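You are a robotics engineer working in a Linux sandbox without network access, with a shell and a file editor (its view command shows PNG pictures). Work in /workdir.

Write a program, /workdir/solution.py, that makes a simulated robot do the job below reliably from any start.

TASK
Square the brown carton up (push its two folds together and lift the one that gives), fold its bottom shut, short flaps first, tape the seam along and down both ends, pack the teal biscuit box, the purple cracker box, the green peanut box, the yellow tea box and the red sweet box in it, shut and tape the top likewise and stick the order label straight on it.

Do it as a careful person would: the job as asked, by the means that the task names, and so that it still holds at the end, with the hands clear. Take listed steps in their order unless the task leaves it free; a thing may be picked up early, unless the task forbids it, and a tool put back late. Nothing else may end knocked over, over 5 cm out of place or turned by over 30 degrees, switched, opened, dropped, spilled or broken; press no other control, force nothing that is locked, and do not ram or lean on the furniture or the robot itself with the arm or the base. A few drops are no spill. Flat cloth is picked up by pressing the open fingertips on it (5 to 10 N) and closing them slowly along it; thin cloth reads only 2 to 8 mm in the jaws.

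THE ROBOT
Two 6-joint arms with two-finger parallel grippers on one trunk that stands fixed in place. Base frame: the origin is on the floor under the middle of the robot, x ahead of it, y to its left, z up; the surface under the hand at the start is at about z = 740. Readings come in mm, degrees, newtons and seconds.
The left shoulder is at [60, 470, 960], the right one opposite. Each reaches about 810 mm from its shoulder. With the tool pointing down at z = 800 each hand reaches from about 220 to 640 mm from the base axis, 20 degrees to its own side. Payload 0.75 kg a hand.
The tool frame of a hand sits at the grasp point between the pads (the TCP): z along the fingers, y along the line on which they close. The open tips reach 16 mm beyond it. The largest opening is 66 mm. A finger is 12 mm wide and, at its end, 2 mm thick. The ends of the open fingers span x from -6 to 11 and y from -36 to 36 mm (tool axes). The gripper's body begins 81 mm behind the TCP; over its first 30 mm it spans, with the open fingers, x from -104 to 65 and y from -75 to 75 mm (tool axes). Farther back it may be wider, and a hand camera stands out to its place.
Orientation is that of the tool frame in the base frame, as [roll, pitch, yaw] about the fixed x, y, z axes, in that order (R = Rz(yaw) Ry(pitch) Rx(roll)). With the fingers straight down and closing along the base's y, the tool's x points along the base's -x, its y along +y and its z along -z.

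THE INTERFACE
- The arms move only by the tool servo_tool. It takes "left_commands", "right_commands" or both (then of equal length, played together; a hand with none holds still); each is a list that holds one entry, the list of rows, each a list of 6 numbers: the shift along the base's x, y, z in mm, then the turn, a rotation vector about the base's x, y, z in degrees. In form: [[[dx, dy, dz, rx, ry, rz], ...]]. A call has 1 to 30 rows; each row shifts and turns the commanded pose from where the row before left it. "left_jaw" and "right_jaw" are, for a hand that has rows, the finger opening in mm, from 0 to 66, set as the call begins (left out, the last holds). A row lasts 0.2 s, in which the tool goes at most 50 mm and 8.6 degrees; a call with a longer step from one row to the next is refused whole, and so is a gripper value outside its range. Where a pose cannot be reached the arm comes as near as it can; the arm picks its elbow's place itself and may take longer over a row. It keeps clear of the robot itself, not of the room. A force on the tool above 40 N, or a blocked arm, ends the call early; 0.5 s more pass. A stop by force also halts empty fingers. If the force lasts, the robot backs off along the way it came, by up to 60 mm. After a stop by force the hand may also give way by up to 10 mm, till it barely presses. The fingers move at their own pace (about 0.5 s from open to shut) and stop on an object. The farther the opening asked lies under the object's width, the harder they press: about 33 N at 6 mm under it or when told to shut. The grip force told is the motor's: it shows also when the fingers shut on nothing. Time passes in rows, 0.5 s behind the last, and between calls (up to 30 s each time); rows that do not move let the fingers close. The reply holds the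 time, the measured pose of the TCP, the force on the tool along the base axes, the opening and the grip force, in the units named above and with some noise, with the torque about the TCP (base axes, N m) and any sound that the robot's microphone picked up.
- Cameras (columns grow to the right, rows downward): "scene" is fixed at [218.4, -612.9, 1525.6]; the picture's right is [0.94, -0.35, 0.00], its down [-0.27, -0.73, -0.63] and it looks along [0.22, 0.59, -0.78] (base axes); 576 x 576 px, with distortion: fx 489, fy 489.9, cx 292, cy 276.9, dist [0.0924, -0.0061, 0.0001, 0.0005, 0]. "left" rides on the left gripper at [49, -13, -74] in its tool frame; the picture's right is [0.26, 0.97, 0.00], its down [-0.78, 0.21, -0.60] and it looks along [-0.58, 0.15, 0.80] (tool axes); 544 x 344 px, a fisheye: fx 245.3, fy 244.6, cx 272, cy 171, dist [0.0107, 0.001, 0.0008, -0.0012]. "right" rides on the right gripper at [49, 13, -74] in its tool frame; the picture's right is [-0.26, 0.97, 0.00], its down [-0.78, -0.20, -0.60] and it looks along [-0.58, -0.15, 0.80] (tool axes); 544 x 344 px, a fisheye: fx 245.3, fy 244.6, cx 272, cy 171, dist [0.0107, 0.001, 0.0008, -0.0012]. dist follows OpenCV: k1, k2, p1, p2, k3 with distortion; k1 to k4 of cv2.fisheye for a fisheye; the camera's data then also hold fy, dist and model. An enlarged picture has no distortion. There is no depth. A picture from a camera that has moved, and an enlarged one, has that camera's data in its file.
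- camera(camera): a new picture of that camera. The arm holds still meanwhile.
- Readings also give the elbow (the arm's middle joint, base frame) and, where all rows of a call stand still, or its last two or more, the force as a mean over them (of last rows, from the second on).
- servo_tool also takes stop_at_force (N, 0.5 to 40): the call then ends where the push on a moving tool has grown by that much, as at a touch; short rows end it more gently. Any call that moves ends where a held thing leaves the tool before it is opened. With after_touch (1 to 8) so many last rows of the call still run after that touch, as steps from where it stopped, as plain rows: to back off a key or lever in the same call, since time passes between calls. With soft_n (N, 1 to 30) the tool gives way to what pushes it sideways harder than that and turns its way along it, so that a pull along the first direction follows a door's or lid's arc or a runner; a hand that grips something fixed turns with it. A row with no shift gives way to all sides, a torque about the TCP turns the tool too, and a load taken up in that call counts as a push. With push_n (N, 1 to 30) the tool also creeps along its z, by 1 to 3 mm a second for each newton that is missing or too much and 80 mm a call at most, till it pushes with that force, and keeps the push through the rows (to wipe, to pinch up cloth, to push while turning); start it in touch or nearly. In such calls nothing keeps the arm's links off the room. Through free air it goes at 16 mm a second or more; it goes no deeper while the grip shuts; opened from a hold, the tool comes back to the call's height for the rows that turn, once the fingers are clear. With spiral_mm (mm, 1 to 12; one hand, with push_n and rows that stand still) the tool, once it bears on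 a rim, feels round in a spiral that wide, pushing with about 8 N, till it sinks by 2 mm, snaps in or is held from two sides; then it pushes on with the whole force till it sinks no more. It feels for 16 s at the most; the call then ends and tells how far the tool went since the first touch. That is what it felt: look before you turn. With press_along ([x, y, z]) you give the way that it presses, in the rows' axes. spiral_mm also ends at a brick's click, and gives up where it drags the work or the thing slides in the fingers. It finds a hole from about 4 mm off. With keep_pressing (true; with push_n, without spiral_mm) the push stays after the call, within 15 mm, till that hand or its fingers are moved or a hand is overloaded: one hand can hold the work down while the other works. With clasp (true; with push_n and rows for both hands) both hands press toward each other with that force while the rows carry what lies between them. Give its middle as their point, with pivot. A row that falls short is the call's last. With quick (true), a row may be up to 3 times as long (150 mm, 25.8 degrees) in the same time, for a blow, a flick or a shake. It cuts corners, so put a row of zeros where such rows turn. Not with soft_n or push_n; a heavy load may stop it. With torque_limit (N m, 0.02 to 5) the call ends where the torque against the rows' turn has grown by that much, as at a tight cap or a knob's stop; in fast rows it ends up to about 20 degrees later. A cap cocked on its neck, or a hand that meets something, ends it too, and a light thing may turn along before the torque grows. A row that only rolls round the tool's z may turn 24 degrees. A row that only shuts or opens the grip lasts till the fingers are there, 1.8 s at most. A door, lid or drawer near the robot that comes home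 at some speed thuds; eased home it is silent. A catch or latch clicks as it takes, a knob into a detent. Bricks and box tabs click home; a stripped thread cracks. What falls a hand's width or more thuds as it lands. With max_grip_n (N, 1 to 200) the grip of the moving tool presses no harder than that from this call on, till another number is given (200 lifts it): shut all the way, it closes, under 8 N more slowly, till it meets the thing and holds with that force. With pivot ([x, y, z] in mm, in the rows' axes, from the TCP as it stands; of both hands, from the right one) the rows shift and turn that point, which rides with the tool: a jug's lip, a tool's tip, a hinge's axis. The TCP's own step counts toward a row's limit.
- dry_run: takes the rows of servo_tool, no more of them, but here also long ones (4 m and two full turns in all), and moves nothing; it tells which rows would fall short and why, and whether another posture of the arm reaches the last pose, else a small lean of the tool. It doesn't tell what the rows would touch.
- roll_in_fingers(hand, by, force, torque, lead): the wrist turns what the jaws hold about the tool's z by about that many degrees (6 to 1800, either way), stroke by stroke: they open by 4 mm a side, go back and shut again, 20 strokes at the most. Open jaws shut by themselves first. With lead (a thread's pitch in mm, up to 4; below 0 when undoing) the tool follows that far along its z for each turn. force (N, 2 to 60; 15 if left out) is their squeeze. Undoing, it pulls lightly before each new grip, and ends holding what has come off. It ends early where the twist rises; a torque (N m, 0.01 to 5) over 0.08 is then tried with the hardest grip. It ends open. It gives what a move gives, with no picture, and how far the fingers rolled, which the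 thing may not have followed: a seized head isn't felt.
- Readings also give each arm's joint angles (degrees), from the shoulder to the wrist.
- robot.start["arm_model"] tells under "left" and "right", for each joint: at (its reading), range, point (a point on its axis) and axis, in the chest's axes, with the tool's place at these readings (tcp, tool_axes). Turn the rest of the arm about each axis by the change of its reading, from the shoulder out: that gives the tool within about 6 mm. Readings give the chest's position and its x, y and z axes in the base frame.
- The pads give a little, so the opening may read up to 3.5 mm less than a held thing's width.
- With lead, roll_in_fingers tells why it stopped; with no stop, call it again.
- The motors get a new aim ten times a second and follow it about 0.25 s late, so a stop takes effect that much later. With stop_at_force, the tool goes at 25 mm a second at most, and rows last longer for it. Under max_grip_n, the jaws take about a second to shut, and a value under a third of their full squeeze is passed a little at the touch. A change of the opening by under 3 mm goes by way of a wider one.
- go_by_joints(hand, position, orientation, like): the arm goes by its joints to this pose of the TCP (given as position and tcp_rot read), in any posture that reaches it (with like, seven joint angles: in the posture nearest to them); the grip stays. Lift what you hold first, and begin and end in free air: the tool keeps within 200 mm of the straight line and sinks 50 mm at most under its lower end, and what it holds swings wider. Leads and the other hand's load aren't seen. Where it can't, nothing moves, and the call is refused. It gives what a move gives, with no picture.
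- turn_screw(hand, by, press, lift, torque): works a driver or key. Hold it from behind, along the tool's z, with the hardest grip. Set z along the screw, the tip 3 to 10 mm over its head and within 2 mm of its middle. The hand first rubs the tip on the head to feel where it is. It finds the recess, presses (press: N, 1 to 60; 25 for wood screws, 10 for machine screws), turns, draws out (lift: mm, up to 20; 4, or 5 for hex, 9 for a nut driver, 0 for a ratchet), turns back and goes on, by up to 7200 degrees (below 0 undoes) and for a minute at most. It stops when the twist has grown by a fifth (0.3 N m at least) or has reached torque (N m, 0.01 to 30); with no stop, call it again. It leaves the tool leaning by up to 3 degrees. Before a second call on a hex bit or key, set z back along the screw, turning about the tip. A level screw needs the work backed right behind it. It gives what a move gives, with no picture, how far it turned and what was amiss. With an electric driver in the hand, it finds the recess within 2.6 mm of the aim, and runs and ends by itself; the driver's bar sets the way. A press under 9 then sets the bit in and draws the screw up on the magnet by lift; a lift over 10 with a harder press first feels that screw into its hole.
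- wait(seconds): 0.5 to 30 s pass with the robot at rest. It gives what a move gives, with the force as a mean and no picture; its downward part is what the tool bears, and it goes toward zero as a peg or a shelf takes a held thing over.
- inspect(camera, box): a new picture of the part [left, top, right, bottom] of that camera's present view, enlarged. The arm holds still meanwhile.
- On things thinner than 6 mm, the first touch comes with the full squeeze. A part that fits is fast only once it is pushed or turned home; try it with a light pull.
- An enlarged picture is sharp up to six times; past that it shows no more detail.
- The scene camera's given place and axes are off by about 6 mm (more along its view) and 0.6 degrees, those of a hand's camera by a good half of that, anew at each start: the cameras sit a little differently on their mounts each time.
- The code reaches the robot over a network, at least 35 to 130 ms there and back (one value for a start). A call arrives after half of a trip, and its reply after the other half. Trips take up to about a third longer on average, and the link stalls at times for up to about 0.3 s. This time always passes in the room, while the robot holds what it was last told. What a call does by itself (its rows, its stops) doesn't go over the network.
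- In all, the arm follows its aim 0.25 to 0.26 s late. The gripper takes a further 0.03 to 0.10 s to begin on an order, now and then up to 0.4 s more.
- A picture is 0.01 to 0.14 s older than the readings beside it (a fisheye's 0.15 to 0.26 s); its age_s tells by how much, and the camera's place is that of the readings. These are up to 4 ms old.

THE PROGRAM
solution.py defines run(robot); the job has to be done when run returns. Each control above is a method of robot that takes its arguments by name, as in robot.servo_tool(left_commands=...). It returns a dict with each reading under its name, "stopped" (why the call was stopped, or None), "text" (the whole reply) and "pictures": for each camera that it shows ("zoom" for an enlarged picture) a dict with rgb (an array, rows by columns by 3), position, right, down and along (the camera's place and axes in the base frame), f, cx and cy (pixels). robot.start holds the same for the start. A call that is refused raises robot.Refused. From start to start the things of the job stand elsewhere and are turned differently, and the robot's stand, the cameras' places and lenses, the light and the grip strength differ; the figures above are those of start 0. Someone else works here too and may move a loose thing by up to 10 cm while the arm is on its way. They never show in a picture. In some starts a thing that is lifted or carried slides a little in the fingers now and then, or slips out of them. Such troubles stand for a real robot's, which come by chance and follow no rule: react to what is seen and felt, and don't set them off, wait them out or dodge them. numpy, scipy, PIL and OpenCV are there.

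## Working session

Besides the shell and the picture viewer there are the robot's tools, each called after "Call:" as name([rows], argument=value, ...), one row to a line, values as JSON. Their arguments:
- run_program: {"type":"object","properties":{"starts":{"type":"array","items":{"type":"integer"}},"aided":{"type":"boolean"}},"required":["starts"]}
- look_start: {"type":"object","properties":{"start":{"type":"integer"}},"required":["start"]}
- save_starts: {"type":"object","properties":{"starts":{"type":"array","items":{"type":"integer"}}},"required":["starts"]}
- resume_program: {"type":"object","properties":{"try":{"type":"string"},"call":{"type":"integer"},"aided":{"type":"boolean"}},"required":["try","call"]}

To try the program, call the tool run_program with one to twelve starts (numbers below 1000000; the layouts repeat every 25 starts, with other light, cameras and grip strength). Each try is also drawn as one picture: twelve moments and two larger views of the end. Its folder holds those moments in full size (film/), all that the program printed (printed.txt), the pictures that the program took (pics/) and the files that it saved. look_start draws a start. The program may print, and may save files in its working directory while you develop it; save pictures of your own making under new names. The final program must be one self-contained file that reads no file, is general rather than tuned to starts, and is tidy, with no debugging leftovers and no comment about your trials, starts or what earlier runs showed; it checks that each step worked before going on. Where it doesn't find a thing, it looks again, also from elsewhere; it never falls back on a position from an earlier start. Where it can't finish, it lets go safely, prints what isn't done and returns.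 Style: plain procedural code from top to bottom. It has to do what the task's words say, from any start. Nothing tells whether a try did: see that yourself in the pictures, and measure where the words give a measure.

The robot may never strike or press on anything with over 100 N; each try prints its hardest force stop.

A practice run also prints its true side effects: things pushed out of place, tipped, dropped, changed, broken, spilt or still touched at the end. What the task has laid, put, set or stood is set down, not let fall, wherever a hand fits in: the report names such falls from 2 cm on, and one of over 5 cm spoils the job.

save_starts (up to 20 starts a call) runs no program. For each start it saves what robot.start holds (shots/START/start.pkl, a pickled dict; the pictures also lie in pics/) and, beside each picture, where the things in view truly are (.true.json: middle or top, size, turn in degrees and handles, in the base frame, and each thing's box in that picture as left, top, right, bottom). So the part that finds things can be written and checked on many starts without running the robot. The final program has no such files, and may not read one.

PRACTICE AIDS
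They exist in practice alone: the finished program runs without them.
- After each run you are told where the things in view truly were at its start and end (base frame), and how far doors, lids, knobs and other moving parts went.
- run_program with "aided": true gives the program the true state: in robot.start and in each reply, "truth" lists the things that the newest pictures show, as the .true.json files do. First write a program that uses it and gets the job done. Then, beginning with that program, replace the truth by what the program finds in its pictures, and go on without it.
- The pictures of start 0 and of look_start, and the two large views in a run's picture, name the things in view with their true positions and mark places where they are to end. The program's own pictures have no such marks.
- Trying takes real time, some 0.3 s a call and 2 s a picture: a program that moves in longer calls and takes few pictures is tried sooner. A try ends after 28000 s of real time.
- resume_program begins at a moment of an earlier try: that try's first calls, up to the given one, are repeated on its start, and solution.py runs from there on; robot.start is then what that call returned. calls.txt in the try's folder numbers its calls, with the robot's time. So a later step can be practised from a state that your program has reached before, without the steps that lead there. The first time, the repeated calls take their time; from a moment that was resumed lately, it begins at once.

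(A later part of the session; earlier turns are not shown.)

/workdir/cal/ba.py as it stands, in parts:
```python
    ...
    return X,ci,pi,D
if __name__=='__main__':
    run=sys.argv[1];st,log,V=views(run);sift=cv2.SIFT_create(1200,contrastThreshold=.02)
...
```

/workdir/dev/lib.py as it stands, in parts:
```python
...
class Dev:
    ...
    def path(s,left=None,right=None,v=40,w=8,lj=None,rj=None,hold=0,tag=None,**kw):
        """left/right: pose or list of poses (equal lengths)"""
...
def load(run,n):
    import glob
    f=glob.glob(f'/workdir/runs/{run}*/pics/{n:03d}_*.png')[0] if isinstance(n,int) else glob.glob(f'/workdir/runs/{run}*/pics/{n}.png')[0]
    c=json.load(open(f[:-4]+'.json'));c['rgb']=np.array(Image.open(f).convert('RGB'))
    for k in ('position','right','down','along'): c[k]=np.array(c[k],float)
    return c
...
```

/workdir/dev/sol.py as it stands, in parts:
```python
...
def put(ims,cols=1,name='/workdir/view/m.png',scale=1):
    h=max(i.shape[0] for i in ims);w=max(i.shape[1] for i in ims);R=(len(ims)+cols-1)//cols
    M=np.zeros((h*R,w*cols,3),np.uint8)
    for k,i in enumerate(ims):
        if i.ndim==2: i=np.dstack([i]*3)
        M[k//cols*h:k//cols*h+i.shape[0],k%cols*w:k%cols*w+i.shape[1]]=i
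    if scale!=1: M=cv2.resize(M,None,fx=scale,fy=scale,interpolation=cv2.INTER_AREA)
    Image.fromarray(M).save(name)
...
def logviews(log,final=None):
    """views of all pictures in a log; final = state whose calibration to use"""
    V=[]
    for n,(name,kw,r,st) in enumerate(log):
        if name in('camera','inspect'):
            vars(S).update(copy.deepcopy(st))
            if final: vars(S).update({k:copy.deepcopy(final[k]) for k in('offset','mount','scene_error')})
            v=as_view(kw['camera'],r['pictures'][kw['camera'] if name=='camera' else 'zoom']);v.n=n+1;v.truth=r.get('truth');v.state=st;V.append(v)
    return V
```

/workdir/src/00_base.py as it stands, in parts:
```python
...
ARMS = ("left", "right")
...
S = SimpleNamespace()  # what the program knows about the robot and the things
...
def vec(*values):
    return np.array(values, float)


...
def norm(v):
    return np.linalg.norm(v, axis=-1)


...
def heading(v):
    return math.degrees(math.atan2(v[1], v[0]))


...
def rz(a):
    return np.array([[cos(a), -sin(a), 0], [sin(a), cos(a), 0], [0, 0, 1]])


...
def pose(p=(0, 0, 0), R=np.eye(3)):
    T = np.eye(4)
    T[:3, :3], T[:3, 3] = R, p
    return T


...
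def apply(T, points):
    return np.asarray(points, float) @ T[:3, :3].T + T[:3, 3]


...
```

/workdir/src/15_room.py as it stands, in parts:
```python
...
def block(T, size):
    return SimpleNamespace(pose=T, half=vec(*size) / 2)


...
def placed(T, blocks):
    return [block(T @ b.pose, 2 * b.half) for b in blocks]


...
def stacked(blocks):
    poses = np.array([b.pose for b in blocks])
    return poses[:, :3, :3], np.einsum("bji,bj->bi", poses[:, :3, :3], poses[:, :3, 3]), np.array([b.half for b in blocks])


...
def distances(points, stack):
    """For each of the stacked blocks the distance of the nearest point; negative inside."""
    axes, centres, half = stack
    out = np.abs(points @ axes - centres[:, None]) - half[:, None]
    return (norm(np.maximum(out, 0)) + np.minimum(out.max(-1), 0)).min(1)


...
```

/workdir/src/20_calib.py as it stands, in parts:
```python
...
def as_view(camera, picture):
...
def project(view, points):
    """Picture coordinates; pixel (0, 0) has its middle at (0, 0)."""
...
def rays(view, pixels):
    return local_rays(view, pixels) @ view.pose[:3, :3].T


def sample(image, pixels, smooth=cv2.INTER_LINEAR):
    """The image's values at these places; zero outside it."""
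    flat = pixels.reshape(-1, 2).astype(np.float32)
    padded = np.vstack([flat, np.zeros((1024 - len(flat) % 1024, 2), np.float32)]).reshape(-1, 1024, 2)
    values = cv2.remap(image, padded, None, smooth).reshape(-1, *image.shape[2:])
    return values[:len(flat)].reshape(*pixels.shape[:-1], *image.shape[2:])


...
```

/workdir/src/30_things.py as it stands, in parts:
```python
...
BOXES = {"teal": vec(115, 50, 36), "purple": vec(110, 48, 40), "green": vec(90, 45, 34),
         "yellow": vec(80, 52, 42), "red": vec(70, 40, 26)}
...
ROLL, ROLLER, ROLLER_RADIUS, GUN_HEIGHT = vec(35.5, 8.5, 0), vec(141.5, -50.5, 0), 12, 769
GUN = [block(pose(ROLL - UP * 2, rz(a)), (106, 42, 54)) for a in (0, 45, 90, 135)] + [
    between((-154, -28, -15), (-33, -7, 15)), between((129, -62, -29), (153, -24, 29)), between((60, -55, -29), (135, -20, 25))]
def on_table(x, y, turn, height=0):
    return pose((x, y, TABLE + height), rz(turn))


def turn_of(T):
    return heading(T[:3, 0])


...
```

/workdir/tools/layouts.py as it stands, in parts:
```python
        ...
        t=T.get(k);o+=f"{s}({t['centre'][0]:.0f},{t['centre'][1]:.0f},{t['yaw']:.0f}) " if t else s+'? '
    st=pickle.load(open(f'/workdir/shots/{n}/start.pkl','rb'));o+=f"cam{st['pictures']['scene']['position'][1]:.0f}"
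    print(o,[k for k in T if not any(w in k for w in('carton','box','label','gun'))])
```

```bash
cd /workdir && cat runs/021_start2/printed.txt | cut -c1-260 | head -50; echo; cat runs/028_start2/printed.txt | cut -c1-260 | head -30; cat exp/top3.py exp/survey.py exp/label2.py
```

```text
     carton [431.0, 39.0, 742.0] yaw -91.0 tilt 0 baB=0 leB=0 riB=-0 leT=0 bw=153 lw=27 rw=27
     carton [433.0, 23.0, 743.0] yaw -91.0 tilt 0 baB=0 leB=0 riB=-0 leT=0 bw=144 lw=36 rw=36
     carton [435.0, 6.0, 745.0] yaw -92.0 tilt 1 baB=0 leB=0 riB=-0 baT=0 leT=0 bw=131 lw=49 rw=49
[24] 60 t=29.2 |L p[428.2 103.5 754.2] e[4.8 9.6 1.6] er[-0.4  0.5  1. ] F[1.4 1.8 3. ] w0.0 |R p[ 425.8 -210.1  879.5] e[ 0.5 -9.5  2.7] er[ 0.3  1.7 -1. ] F[-9.8 -9.7  0.2] w0.0
     carton [437.0, -12.0, 745.0] yaw -92.0 tilt 1 baB=0 leB=0 riB=-0 baT=0 leT=0 bw=123 lw=57 rw=57
[25] stopped t=30.6 |L p[430.5  92.9 753.2] e[ 8.  21.4  1.5] er[1.  0.7 1.4] F[ 1.5 -0.7  1.3] w0.0 |R p[ 429.4 -212.9  886.2] e[  4.2 -13.   -1.1] er[ 0.8  1.6 -1.7] F[6.3 3.7 1.9] w0.0 STOP stopped in row 4 (left hand): the force on the tool passed its limi
     carton [439.0, -21.0, 746.0] yaw -92.0 tilt 0 baB=0 leB=0 riB=-0 baT=0 leT=0 bw=121 lw=59 rw=59
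[26] 82 t=32.8 |L p[441.   63.2 752.6] e[17.  19.3  2. ] er[ 0.3 -0.3  2.4] F[-4.   9.   5.5] w0.0 |R p[ 428.2 -205.3  898.7] e[ 1.1 -3.   3. ] er[ 0.5 -0.1 -0. ] F[ -9.9 -10.9   0.9] w0.0 >>stops so far: 1, the hardest at 40 N
     carton [445.0, -52.0, 745.0] yaw -94.0 tilt 1 baB=0 leB=0 riB=-0 baT=0 leT=0 bw=105 lw=75 rw=75
[27] press t=34.1 |R p[ 430.  -194.4  901.3] e[ 6.3 -6.9 16.9] er[ 0.4 -1.4 -0.4] F[ -7.9 -11.3  17.8] w0.0 >>stops so far: 1, the hardest at 40 N
     carton [444.0, -53.0, 744.0] yaw -94.0 tilt 1 baB=0 leB=0 riB=-0 baT=0 leT=0 bw=100 lw=80 rw=80
     carton [443.0, -52.0, 742.0] yaw -94.0 tilt 0 baB=0 frB=0 riB=-0 baT=0 frT=0 bw=102 rw=78
     carton [443.0, -52.0, 742.0] yaw -94.0 tilt 0 baB=0 frB=0 riB=-0 baT=0 frT=0 bw=90 rw=90
[31] 115 t=39.7 |R p[ 427.7 -122.6  876.4] e[0.  2.1 5.9] er[ 1.1 -0.8  0.7] F[ 0.2 -0.2  4.9] w0.0 >>stops so far: 1, the hardest at 40 N
     carton [442.0, -43.0, 742.0] yaw -95.0 tilt 0 baB=0 frB=0 riB=-0 baT=0 frT=0 bw=69 lw=111 rw=111
Traceback (most recent call last):
  File "solution.py", line 16, in run
    d.path(right=push('right',at(C(th,yB),R),A(0,1,-12)),v=12,hold=1,tag=th if th in(115,172) else None);d.carton()
                 ~~~~^^^^^^^^^^^^^^^^^^^^^^^^^^^^^^^^^^^
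  File "/workdir/dev/lib.py", line 212, in push
    dq=np.degrees(jac(arm,q).T@np.r_[F,M]/KJ)
                  ~~~^^^^^^^
  File "/workdir/dev/lib.py", line 200, in jac
    T=fk(arm,q);J=np.zeros((6,6))
  File "/workdir/dev/lib.py", line 33, in fk
    R=rz(s*q[0]); R2=R@ry(q[1]); e=SH[arm]+R2@A(60,0,300)
           ~^^^
TypeError: 'NoneType' object is not subscriptable

     carton [441.0, -50.0, 742.0] yaw -93.0 tilt 0 baB=0 frB=0 riB=-0 baT=0 frT=0 riT=-0 bw=102 lw=78 rw=78
     carton [441.0, -50.0, 742.0] yaw -93.0 tilt 0 baB=0 frB=0 riB=-0 baT=0 frT=0 riT=-0 bw=86 lw=94 rw=94
     carton [441.0, -50.0, 742.0] yaw -93.0 tilt 0 baB=0 frB=0 leB=0 riB=-0 baT=0 frT=0 riT=-0 bw=75 lw=105 rw=105
     carton [440.0, -45.0, 742.0] yaw -93.0 tilt 0 baB=0 frB=0 leB=0 riB=-0 baT=0 frT=0 riT=-0 bw=59 lw=121 rw=121
[33] 135 t=42.5 |R p[423.7 -88.2 843.5] e[-2.4 -0.9  1. ] er[0.1 0.3 0.9] F[ -8.3 -12.8   3.2] w0.0 >>stops so far: 1, the hardest at 40 N
     carton [440.0, -44.0, 742.0] yaw -93.0 tilt 0 baB=0 frB=0 leB=0 riB=-0 baT=0 frT=0 riT=-0 bw=47 lw=133 rw=133
[34] 142 t=43.6 |R p[426.5 -80.2 838.7] e[ 0.6  0.1 10.3] er[ 0.6 -0.4  1.3] F[ -9.8 -14.1  11.1] w0.0 >>stops so far: 1, the hardest at 40 N
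     carton [442.0, -41.0, 742.0] yaw -93.0 tilt 0 baB=0 frB=0 leB=0 riB=-0 baT=0 frT=0 riT=-0 bw=45 lw=135 rw=135
     carton [443.0, -40.0, 742.0] yaw -93.0 tilt 0 baB=0 frB=0 leB=0 riB=-0 baT=0 frT=0 riT=-0 bw=45 lw=135 rw=135
     carton [443.0, -40.0, 742.0] yaw -93.0 tilt 0 baB=0 frB=0 riB=-0 baT=0 frT=0 riT=-0 bw=69 lw=111 rw=111
     carton [443.0, -40.0, 742.0] yaw -93.0 tilt 0 baB=0 frB=0 riB=-0 baT=0 frT=0 riT=-0 bw=88 lw=92 rw=92
     carton [443.0, -40.0, 742.0] yaw -93.0 tilt 0 baB=0 frB=0 riB=-0 baT=0 frT=0 riT=-0 bw=88 rw=92
     carton [443.0, -40.0, 742.0] yaw -93.0 tilt 0 baB=0 leB=0 riB=-0 baT=0 riT=-0 bw=88 rw=92
     carton [443.0, -40.0, 742.0] yaw -93.0 tilt 0 baB=0 leB=0 riB=-0 baT=0 riT=-0 bw=88 rw=92
def rs(tag):
    if MOCK[0]: return
    Wi = inverse(S.carton.pose); p = apply(Wi @ where('right') @ inverse(S.grasp), ROLLER); t = apply(Wi @ gun_truth(), ROLLER)
    print(tag, p.round().astype(int), t.round().astype(int), f"w{opening('right'):.1f}", S.reading.get('heard') or '')
def run(robot):
    resume(robot, '061', 224)
    if not MOCK[0]:
        look('scene'); kshow()
    else: note_carton(standing(on_table(386, -67, 141), 0, [90] * 4))
    globals()['mark'] = lambda tag: None
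    fetch_gun(); carton = find_carton(); (u, v) = carton.pose[:3, :2].T; wall = 125.5
    hold_gun(pose((-50, -17.7, -6), GUN_HELD[:3, :3]))
    way = taping_way(carton)
    def roll(place, force, speed=5):
        run_way("right", pressing(gun_at(carton, *place), force), speed=speed, turn=5, hold=1); rs(f'{place[:2]} {norm(force):.0f}')
    approach("right", taping_options(carton), opening("right"), "the seam", ["carton", "left"], least=-5)
    run_way("right", way.start, speed=20); settle("right"); rs('start')
    for f in (0, 3, 6, 8, 10): roll((-wall, -48, 8), u * f)
    for z in range(-41, -5, 7): roll((-wall, z, 8), u * 10)
    run_way("right", way.hop_up, speed=6); rs('hop'); settle("right")
    roll((-103, 12, 8), -UP * 8); roll((-50, 12, 8), -UP * 8, 8)
    run_way("left", [goal("left"), shifted(goal("left"), UP * 30)], speed=15)
    steady = approach("left", steadying_options(carton), 0, "the carton's top", ["carton", "right"]).way
    run_way("left", [steady[1], pressing(steady[2], -UP * 18)], speed=10)
    for x in (0, 50, 96): roll((x, 12, 0), -UP * 8, 8)
    run_way("right", way.hop_down, speed=6); rs('hop'); settle("right"); rs('settled')
    for f in (3, 6, 9, 11): roll((wall, -7, -58), -u * f)
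    for z in range(-14, -57, -7): roll((wall, z, -58), -u * 11)
    for lean in (-52, -46, -40, -34): roll((wall, -56, lean), -u * 8)
    run_way("right", way.away[0], speed=8); rs('away'); run_way("right", way.away[1:], speed=20)
    run_way("left", steady[::-1], speed=20); put_gun_back(); park('left'); kshow()
    T = carton.pose @ tip(vec(-190, 0, 130), aim(20, 10, 180))
    best = choose('right', [option([carton.pose @ tip(vec(-210, 0, 140), aim(t, tilt, r))]) for t in (-60, -30, 0, 30) for tilt in (0, 20, 40) for r in (0, 180)], 66)
    travel('right', best.first, 66); look('right'); park('right')
    zoom(apply(S.carton.pose, (0, 0, 100)), 420)
import time
def run(robot):
    take_over(robot)
    views = survey()
    t = time.process_time()
    b = calibrate(views)
    print('cpu', round(time.process_time() - t), 'inliers', np.bincount(b.view[b.errors < 1.2]), np.median(b.errors).round(2))
    print(*S.offset.values(), *S.mount.values(), S.scene_error)
    call('wait', seconds=0.5)
def run(robot):
    resume(robot, '064', 287)
    if not MOCK[0]:
        look('scene'); kshow()
    else: note_carton(standing(on_table(386, -68, 143), 0, [90] * 4))
    def cb(tag):
        lshow()
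        if tag in ('ready', 'laid', 'out'): zoom(apply(S.carton.pose, (0, 0, 120)), 360)
    slide_carton(on_table(410, 40, 90)); park(*ARMS); look('scene')
    MARK.append(cb)
    stick_label(fetch_label()); park(*ARMS); look('scene'); find_carton(); lshow()
    zoom(apply(S.carton.pose, (0, 0, 100)), 360)
```

```bash
cd /workdir && awk '/^def run/{p=1} p' runs/010_start2/solution.py; cut -c1-250 runs/010_start2/printed.txt | head -40; cat runs/032_start2/printed.txt | cut -c1-200 | head -14
```

```text
def run(robot):
    d=resume(robot,'009',15)
    RL=aim(-60,12);RR=aim(70,10)
    for f,h in ((15,15),(15,25),(15,40),(17,40),(17,60)):
        d.path(left=push('left',tip(A(436,161,742),RL),A(0,-15,-10)),right=push('right',tip(A(436,-211,742+h),RR),A(0,f,0)),v=8,hold=1,tag=f'f{f}');d.carton()
        if d.r['stopped']: break
    d.zoom(A(434,-25,760),500);d.zoom(A(434,-210,780),150)
    d.save()
[16] f15 t=19.0 |L p[435.1 172.2 753.3] e[29.4 46.1 -0.2] er[0.6 0.3 5.2] F[ 1.7 18.6  9.1] w0.0 |R p[ 423.6 -213.4  760.7] e[  6.9 -43.4 -19.8] er[-2.4  4.  -3.2] F[  0.2 -17.4  -7.4] w0.0
     carton [436.0, 55.0, 742.0] yaw -92.0 tilt 0 baB=0 leB=0 riB=-0 leT=0 bw=177 lw=3 rw=3
[17] f15 t=20.1 |L p[435.1 172.  753.3] e[29.4 45.9 -0.2] er[0.6 0.3 5.2] F[-2.4 21.   6.5] w0.0 |R p[ 424.7 -212.4  772.2] e[  8.3 -42.4 -18.2] er[-2.2  3.7 -3.3] F[  1.1 -15.7  -6.9] w0.0
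     carton [436.0, 55.0, 742.0] yaw -92.0 tilt 0 baB=0 leB=0 riB=-0 leT=0 bw=173 lw=7 rw=7
[18] f15 t=21.4 |L p[434.4 170.8 753.4] e[28.7 44.7 -0.1] er[0.6 0.4 5.1] F[-5.8 22.8  8.2] w0.0 |R p[ 425.2 -210.7  789.5] e[  9.2 -40.8 -15.8] er[-2.1  3.3 -3.3] F[ -0.1 -16.1  -5.6] w0.0
     carton [436.0, 53.0, 742.0] yaw -92.0 tilt 0 baB=0 leB=0 riB=-0 leT=0 bw=166 lw=14 rw=14
[19] f17 t=22.4 |L p[434.4 170.7 753.4] e[28.7 44.6 -0.1] er[0.6 0.4 5.1] F[-4.7 22.1  8.1] w0.0 |R p[ 425.4 -210.3  790.8] e[ 12.4 -45.8 -15.4] er[-2.4  3.5 -3.6] F[ -2.4 -17.3  -4.5] w0.0
     carton [436.0, 53.0, 742.0] yaw -92.0 tilt 0 baB=0 leB=0 riB=-0 leT=0 bw=166 lw=14 rw=14
[20] f17 t=23.8 |L p[434.4 170.6 753.4] e[28.7 44.5 -0.1] er[0.6 0.4 5.1] F[-3.6 23.3  8.7] w0.0 |R p[ 425.9 -202.5  814.8] e[ 13.7 -38.  -11.1] er[-2.   2.8 -3.3] F[  0.8 -15.2  -2.6] w0.0
     carton [436.0, 53.0, 742.0] yaw -92.0 tilt 0 baB=0 leB=0 riB=-0 leT=0 bw=156 lw=24 rw=24
  K  [444.2 -35.7 818.6] x [1.0, -0.05, -0.0] y [0.05, 1.0, -0.01]     baB=-6 frB=0 leB=0 riB=-0 baT=0 bw=88 lw=92 rw=92
(np.float64(7.181154214353059), np.float64(20.916465508007963))
  K  [441.8 -37.1 823.9] x [1.0, -0.06, -0.03] y [0.06, 1.0, -0.03]     baB=-7 frB=0 leB=0 riB=-0 baT=0 riT=-0 bw=91 lw=89
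  K  [395.7 -63.4 871.6] x [0.91, 0.06, -0.4] y [-0.09, 0.99, -0.05]     baB=-0 frB=0 leB=0 riB=-0 baT=0 riT=-0 bw=91 lw=89
  K  [387.9 -93.8 896. ] x [0.8, 0.16, -0.58] y [-0.25, 0.96, -0.09]     baB=-0 frB=0 leB=0 riB=-0 baT=0 riT=-0 bw=92 lw=88
  K  [ 370.7 -107.7  905.4] x [0.52, 0.22, -0.82] y [-0.49, 0.87, -0.08]     baB=-0 frB=0 leB=0 riB=-0 baT=0 riT=-0 bw=92 lw=88
  K  [ 390.  -102.9  894.1] x [0.37, 0.23, -0.9] y [-0.61, 0.79, -0.04]     baB=-4 frB=0 leB=0 riB=-0 baT=0 riT=-0 bw=93 lw=87
  K  [ 406.2 -111.6  876.4] x [0.05, 0.05, -1.0] y [-0.68, 0.73, -0.0]     baB=-0 frB=0 leB=0 riB=-0 baT=0 riT=-0 bw=95 lw=85
[53] down t=79.8 |R p[462.9 -72.9 992.5] e[-2.2  4.6 11.9] er[ 2.5 -0.2 -0.5] F[10.6  7.9 15.7] w2.4
  K  [ 403.4 -115.4  871.3] x [0.01, -0.0, -1.0] y [-0.69, 0.72, -0.01]     baB=4 frB=0 leB=0 riB=-0 baT=0 riT=-0 bw=96 lw=84
  K  [ 403.4 -115.4  871.3] x [0.01, -0.0, -1.0] y [-0.69, 0.72, -0.01]     baB=1 frB=0 leB=0 riB=-0 baT=0 riT=-0 bw=96 lw=84
[55] up t=82.9 |R p[ 447.2  -88.5 1017. ] e[ -2.9   4.  -13.6] er[0.3 1.7 0.1] F[ 7.5  5.8 -2.4] w39.6
  K  [ 401.1 -117.3  873.5] x [0.02, 0.02, -1.0] y [-0.69, 0.72, -0.0]     baB=1 frB=0 leB=0 riB=-0 baT=0 riT=-0 bw=96 lw=84
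[67.  18.5 69.2 -9.3 69.  22.3] [ 21.   44.7  23.4  21.  118.3  76.1] [ 36.9  43.4  33.8  21.8 102.9 -93.4]
```

```bash
cd /workdir && python3 - <<'E'
import sys; sys.path.insert(0,'dev')
from sol import *
ims=[]
for n in (1,3,11,15,19,24):
    st=pickle.load(open(f'shots/{n}/start.pkl','rb')); im=st['pictures']['scene']['rgb'].copy(); cv2.putText(im,str(n),(10,30),0,1,(255,255,0),2); ims.append(im)
put(ims,3)
E
```

```text
(no output)
```

View /workdir/view/m.png

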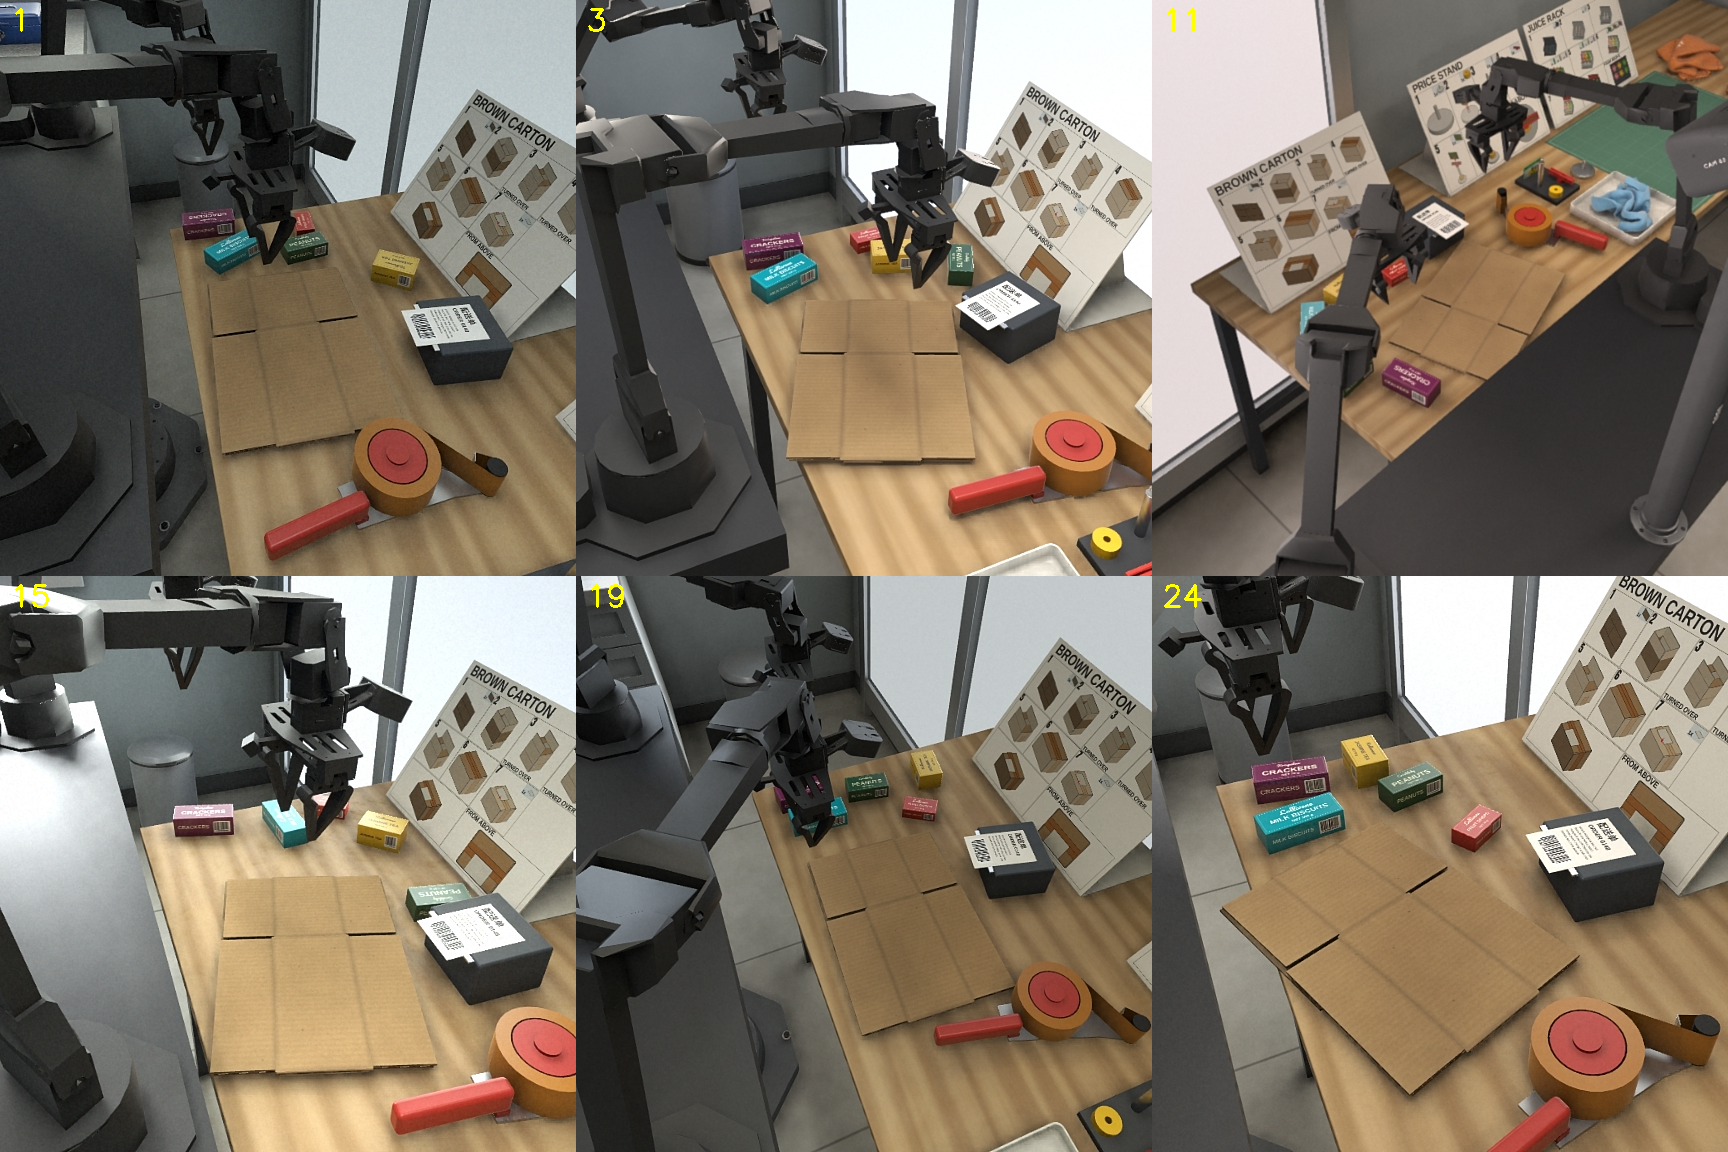

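```bash
cd /workdir && python3 - <<'E'
import json,glob
for n in (1,3,19):
    for f in sorted(glob.glob(f'shots/{n}/pics/*.true.json')):
        j=json.load(open(f)); print(n,f.split('/')[-1],[t['name'].replace('brown carton','bc') for t in j['things']])
j=json.load(open(glob.glob('shots/3/pics/*scene.true.json')[0]))
for t in j['things']:
    if 'wall' in t['name'] or 'gun' in t['name'] or 'front bottom' in t['name']: print(t)
E
cat runs/066_start2/calls.txt | head -5; ls runs/066_start2 runs/044_start3
```

```text
1 000_left.true.json ['bc', 'teal biscuit box', 'bc inside', 'purple cracker box', 'green peanut box', 'yellow tea box', 'red sweet box', 'order label', 'bc back bottom flap', 'bc back wall', 'bc right bottom flap', 'bc right wall', 'bc back top flap', 'bc front bottom flap', 'bc left bottom flap', 'bc left wall']
1 000_right.true.json ['bc', 'teal biscuit box', 'bc inside', 'purple cracker box', 'green peanut box', 'yellow tea box', 'red sweet box', 'order label', 'bc back bottom flap', 'bc back wall', 'bc right bottom flap', 'bc right wall', 'bc back top flap', 'bc front bottom flap', 'bc left bottom flap', 'bc left wall']
1 000_scene.true.json ['bc', 'teal biscuit box', 'bc inside', 'purple cracker box', 'green peanut box', 'yellow tea box', 'red sweet box', 'order label', 'bc back bottom flap', 'bc back wall', 'bc right bottom flap', 'bc right wall', 'bc back top flap', 'bc front bottom flap', 'bc left bottom flap', 'bc left wall']
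3 000_left.true.json ['teal biscuit box', 'bc inside', 'purple cracker box', 'green peanut box', 'yellow tea box', 'red sweet box', 'order label', 'bc back wall', 'bc back top flap', 'bc right wall', 'bc right top flap', 'bc back bottom flap', 'bc right bottom flap', 'bc front top flap', 'red tape gun', 'bc left bottom flap']
3 000_right.true.json ['teal biscuit box', 'bc inside', 'purple cracker box', 'green peanut box', 'yellow tea box', 'red sweet box', 'order label', 'bc back wall', 'bc back top flap', 'bc right wall', 'bc right top flap', 'bc back bottom flap', 'bc right bottom flap', 'bc front top flap', 'red tape gun', 'bc left bottom flap']
3 000_scene.true.json ['teal biscuit box', 'bc inside', 'purple cracker box', 'green peanut box', 'yellow tea box', 'red sweet box', 'order label', 'bc back wall', 'bc back top flap', 'bc right wall', 'bc right top flap', 'bc back bottom flap', 'bc right bottom flap', 'bc front top flap', 'red tape gun', 'bc left bottom flap']
19 000_left.true.json ['bc', 'teal biscuit box', 'bc inside', 'purple cracker box', 'green peanut box', 'yellow tea box', 'red sweet box', 'order label', 'bc front bottom flap', 'bc left bottom flap', 'bc back bottom flap', 'bc left wall', 'bc right bottom flap', 'bc back wall', 'bc right wall', 'bc left top flap']
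19 000_right.true.json ['bc', 'teal biscuit box', 'bc inside', 'purple cracker box', 'green peanut box', 'yellow tea box', 'red sweet box', 'order label', 'bc front bottom flap', 'bc left bottom flap', 'bc back bottom flap', 'bc left wall', 'bc right bottom flap', 'bc back wall', 'bc right wall', 'bc left top flap']
19 000_scene.true.json ['bc', 'teal biscuit box', 'bc inside', 'purple cracker box', 'green peanut box', 'yellow tea box', 'red sweet box', 'order label', 'bc front bottom flap', 'bc left bottom flap', 'bc back bottom flap', 'bc left wall', 'bc right bottom flap', 'bc back wall', 'bc right wall', 'bc left top flap']
{'name': 'brown carton back wall', 'centre': [392.0, -379.0, 751.0], 'moves': 'turns', 'axis': [-0.92, 0.39, 0.0], 'pivot': [349.0, -480.0, 749.0], 'now': 178.0, 'shut_open': [90.0, 0.0], 'box': [264, 353, 346, 462]}
{'name': 'brown carton right wall', 'centre': [378.0, -412.0, 744.0], 'moves': 'turns', 'axis': [-0.92, 0.39, 0.0], 'pivot': [407.0, -342.0, 743.0], 'now': 2.0, 'shut_open': [90.0, 0.0], 'box': [266, 461, 343, 463]}
{'name': 'red tape gun', 'centre': [551.0, -589.0, 769.0], 'size': [307.0, 125.0, 58.0], 'yaw': -5.0, 'tilt': 0, 'foot_top_z': [740.0, 798.0], 'handles': [[456.0, -598.0, 769.0]], 'box': [372, 410, 596, 518]}
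1 2.5 s servo_tool
2 2.5 s camera
3 3.9 s servo_tool
4 5.5 s servo_tool
5 6.8 s servo_tool
runs/044_start3:
calls.txt
film
film.png
log2.pkl
pics
printed.txt
solution.py

runs/066_start2:
calls.txt
film
film.png
log2.pkl
pics
printed.txt
solution.py
```

```bash
cd /workdir && cat > dev/layout.py <<'E'
"""from layout import * : true layouts; the gun is found by colour where the truth lacks it"""
from sol import *
def shot_truth(n):
    j=json.load(open(f'/workdir/shots/{n}/pics/000_scene.true.json')); return {t['name'].replace('brown carton ',''):t for t in j['things']}
def fresh(n):
    st=pickle.load(open(f'/workdir/shots/{n}/start.pkl','rb')); S.reading=st
    S.offset,S.mount=({a:np.zeros(6) for a in ARMS} for _ in range(2)); S.scene_error=np.zeros(6); return st
def on_plane(v,px,z):
    r=rays(v,px); return v.pose[:3,3]+r*((z-v.pose[2,3])/r[...,2])[...,None]
def rough_gun(n):
    T=shot_truth(n); v=as_view('scene',fresh(n)['pictures']['scene'])
    ly=T['order label']['centre'][1]
    x,y=np.meshgrid(np.arange(250,750,2.),np.arange(ly-400,ly-80,2.)); P=np.dstack([x,y,0*x+796]); im=sample(v.rgb,project(v,P)).astype(float)
    red=((im[...,0]>1.9*im[...,1])&(im[...,1]<1.35*im[...,2])&(im[...,0]>70)).astype(np.uint8)
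    d=cv2.distanceTransform(cv2.morphologyEx(red,cv2.MORPH_CLOSE,np.ones((5,5))),cv2.DIST_L2,5); k=np.unravel_index(d.argmax(),d.shape); hub=P[k]
    P[...,2]=776; im=sample(v.rgb,project(v,P)).astype(float); red=((im[...,0]>1.9*im[...,1])&(im[...,1]<1.35*im[...,2])&(im[...,0]>70))
    r=norm(P[...,:2]-hub[:2]); m=red&(r>80)&(r<190)&(P[...,0]<hub[0])
    h=P[m].mean(0) if m.sum()>50 else hub-(130,26,0)
    yaw=heading(hub-h)-heading((130,26)); G=pose((0,0,0),rz(yaw)); G[:3,3]=hub-G[:3,:3]@ROLL; G[2,3]=GUN_HEIGHT
    return G,d.max()*2,m.sum()
if __name__=='__main__':
    out={}
    for n in range(25):
        T=shot_truth(n); b=T['back wall']; ax=vec(*b['axis']); ax=ax if ax[0]>0 else -ax
        yaw=T['brown carton']['yaw']+90 if 'brown carton' in T else heading(ax)
        F=on_table(*b['centre'][:2],yaw)@pose((0,150,0))
        G,r,m=rough_gun(n); t=T.get('red tape gun')
        if t: print('   true gun',t['centre'],t['yaw']); G0=G; 
        A_=apply(F,(0,113,0)); C_=apply(F,(0,-263,0))
        boxes={k.split()[0]:pose(t['centre'],rz(t['yaw'])) for k,t in T.items() if k.endswith('box')}; L=pose(T['order label']['centre'],rz(T['order label']['yaw']+90))
        edge=lambda y:apply(F,[(x,y,10) for x in (-60,-30,0,30)])
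        gb=distances(edge(113),stacked([block(B,BOXES[k]) for k,B in boxes.items()])).min(); gg=distances(edge(-263),stacked(placed(G,GUN))).min()
        print(n,'F',F[:2,3].round(),round(yaw),'A',A_[:2].round(),round(norm(A_[:2]-(60,470))),'C',C_[:2].round(),'gun',G[:2,3].round(),round(turn_of(G)),round(r),m,'gaps',round(gb),round(gg),'L',L[:2,3])
        t=T.get('red tape gun'); out[n]=dict(F=F,G=pose(t['centre'],rz(t['yaw'])) if t else G,L=L,boxes=boxes)
    pickle.dump(out,open('/workdir/dev/layouts.pkl','wb'))
E
cd dev && timeout 200 python3 layout.py
```

```text
0 F [395. -79.] -6 A [407.  33.] 558 C [ 366. -340.] gun [ 523. -430.] 5 35 578 gaps 82 104 L [ 644. -261.]
1 F [ 419. -212.] -5 A [429. -99.] 678 C [ 396. -474.] gun [ 436. -551.] 6 35 607 gaps 28 21 L [ 638. -373.]
2 F [434.  50.] 0 A [434. 163.] 484 C [ 434. -213.] gun [ 456. -318.] -2 33 599 gaps 37 45 L [ 649. -145.]
   true gun [551.0, -589.0, 769.0] -5.0
3 F [ 451. -241.] -23 A [ 495. -137.] 746 C [ 348. -483.] gun [ 542. -598.] -7 34 588 gaps 82 93 L [ 630. -308.]
   true gun [473.0, -266.0, 769.0] 2.0
4 F [434. 100.] 0 A [434. 213.] 454 C [ 434. -163.] gun [ 496. -249.] 8 18 710 gaps 37 43 L [649. -95.]
5 F [395. -32.] -10 A [415.  79.] 528 C [ 349. -291.] gun [ 575. -346.] 3 35 529 gaps 42 78 L [ 629. -179.]
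6 F [ 425. -118.] -20 A [463. -12.] 628 C [ 336. -365.] gun [ 511. -487.] 5 34 476 gaps 32 132 L [ 630. -317.]
7 F [412. -12.] 4 A [404. 100.] 505 C [ 430. -275.] gun [ 518. -386.] -1 36 532 gaps 46 88 L [ 622. -222.]
8 F [347.  13.] 10 A [327. 124.] 437 C [ 391. -246.] gun [ 500. -375.] 16 35 62 gaps 43 104 L [ 637. -191.]
9 F [398.  49.] 7 A [384. 161.] 448 C [ 430. -212.] gun [ 548. -349.] -2 35 420 gaps 29 130 L [ 639. -126.]
10 F [435.  39.] -6 A [446. 152.] 501 C [ 407. -222.] gun [ 486. -308.] -4 35 616 gaps 42 60 L [ 633. -108.]
   true gun [424.0, -522.0, 769.0] 14.0
11 F [ 347. -158.] 17 A [314. -49.] 578 C [ 424. -409.] gun [ 411. -503.] 12 28 1187 gaps 56 27 L [ 585. -325.]
12 F [362. -67.] -1 A [364.  46.] 522 C [ 357. -330.] gun [ 370. -444.] 0 20 0 gaps 33 52 L [ 616. -258.]
13 F [ 418. -159.] 1 A [416. -46.] 627 C [ 423. -422.] gun [ 585. -654.] -61 10 60 gaps 39 114 L [ 626. -325.]
14 F [407. -43.] -16 A [437.  66.] 553 C [ 335. -296.] gun [ 496. -390.] -8 35 607 gaps 58 74 L [ 619. -205.]
15 F [ 402. -193.] -18 A [437. -86.] 672 C [ 320. -443.] gun [ 510. -535.] -8 30 474 gaps 89 68 L [ 565. -354.]
16 F [372.  -7.] 2 A [368. 106.] 477 C [ 381. -270.] gun [ 522. -369.] -15 28 898 gaps 32 65 L [ 640. -134.]
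17 F [ 436. -146.] 3 A [430. -33.] 625 C [ 450. -409.] gun [ 565. -472.] 2 35 541 gaps 49 73 L [ 627. -228.]
18 F [ 395. -105.] 5 A [385.   8.] 565 C [ 418. -367.] gun [ 517. -475.] 0 35 518 gaps 31 93 L [ 634. -298.]
19 F [478. -87.] -3 A [484.  26.] 614 C [ 464. -350.] gun [ 590. -399.] -13 35 504 gaps 71 24 L [ 683. -130.]
20 F [407.   4.] 17 A [374. 113.] 476 C [ 484. -247.] gun [ 330. -318.] 58 54 254 gaps 25 -1 L [ 633. -195.]
21 F [434.  50.] 0 A [434. 163.] 484 C [ 434. -213.] gun [ 349. -307.] 36 31 79 gaps 37 13 L [ 649. -145.]
22 F [379.  66.] 4 A [371. 178.] 426 C [ 397. -197.] gun [ 324. -251.] 61 46 365 gaps 23 -10 L [ 618. -134.]
23 F [ 434. -100.] 0 A [434.  13.] 591 C [ 434. -363.] gun [ 467. -473.] 3 32 557 gaps 37 50 L [ 649. -295.]
24 F [363. -19.] 20 A [324.  87.] 465 C [ 453. -266.] gun [ 471. -361.] 17 35 283 gaps 33 34 L [ 634. -106.]
```

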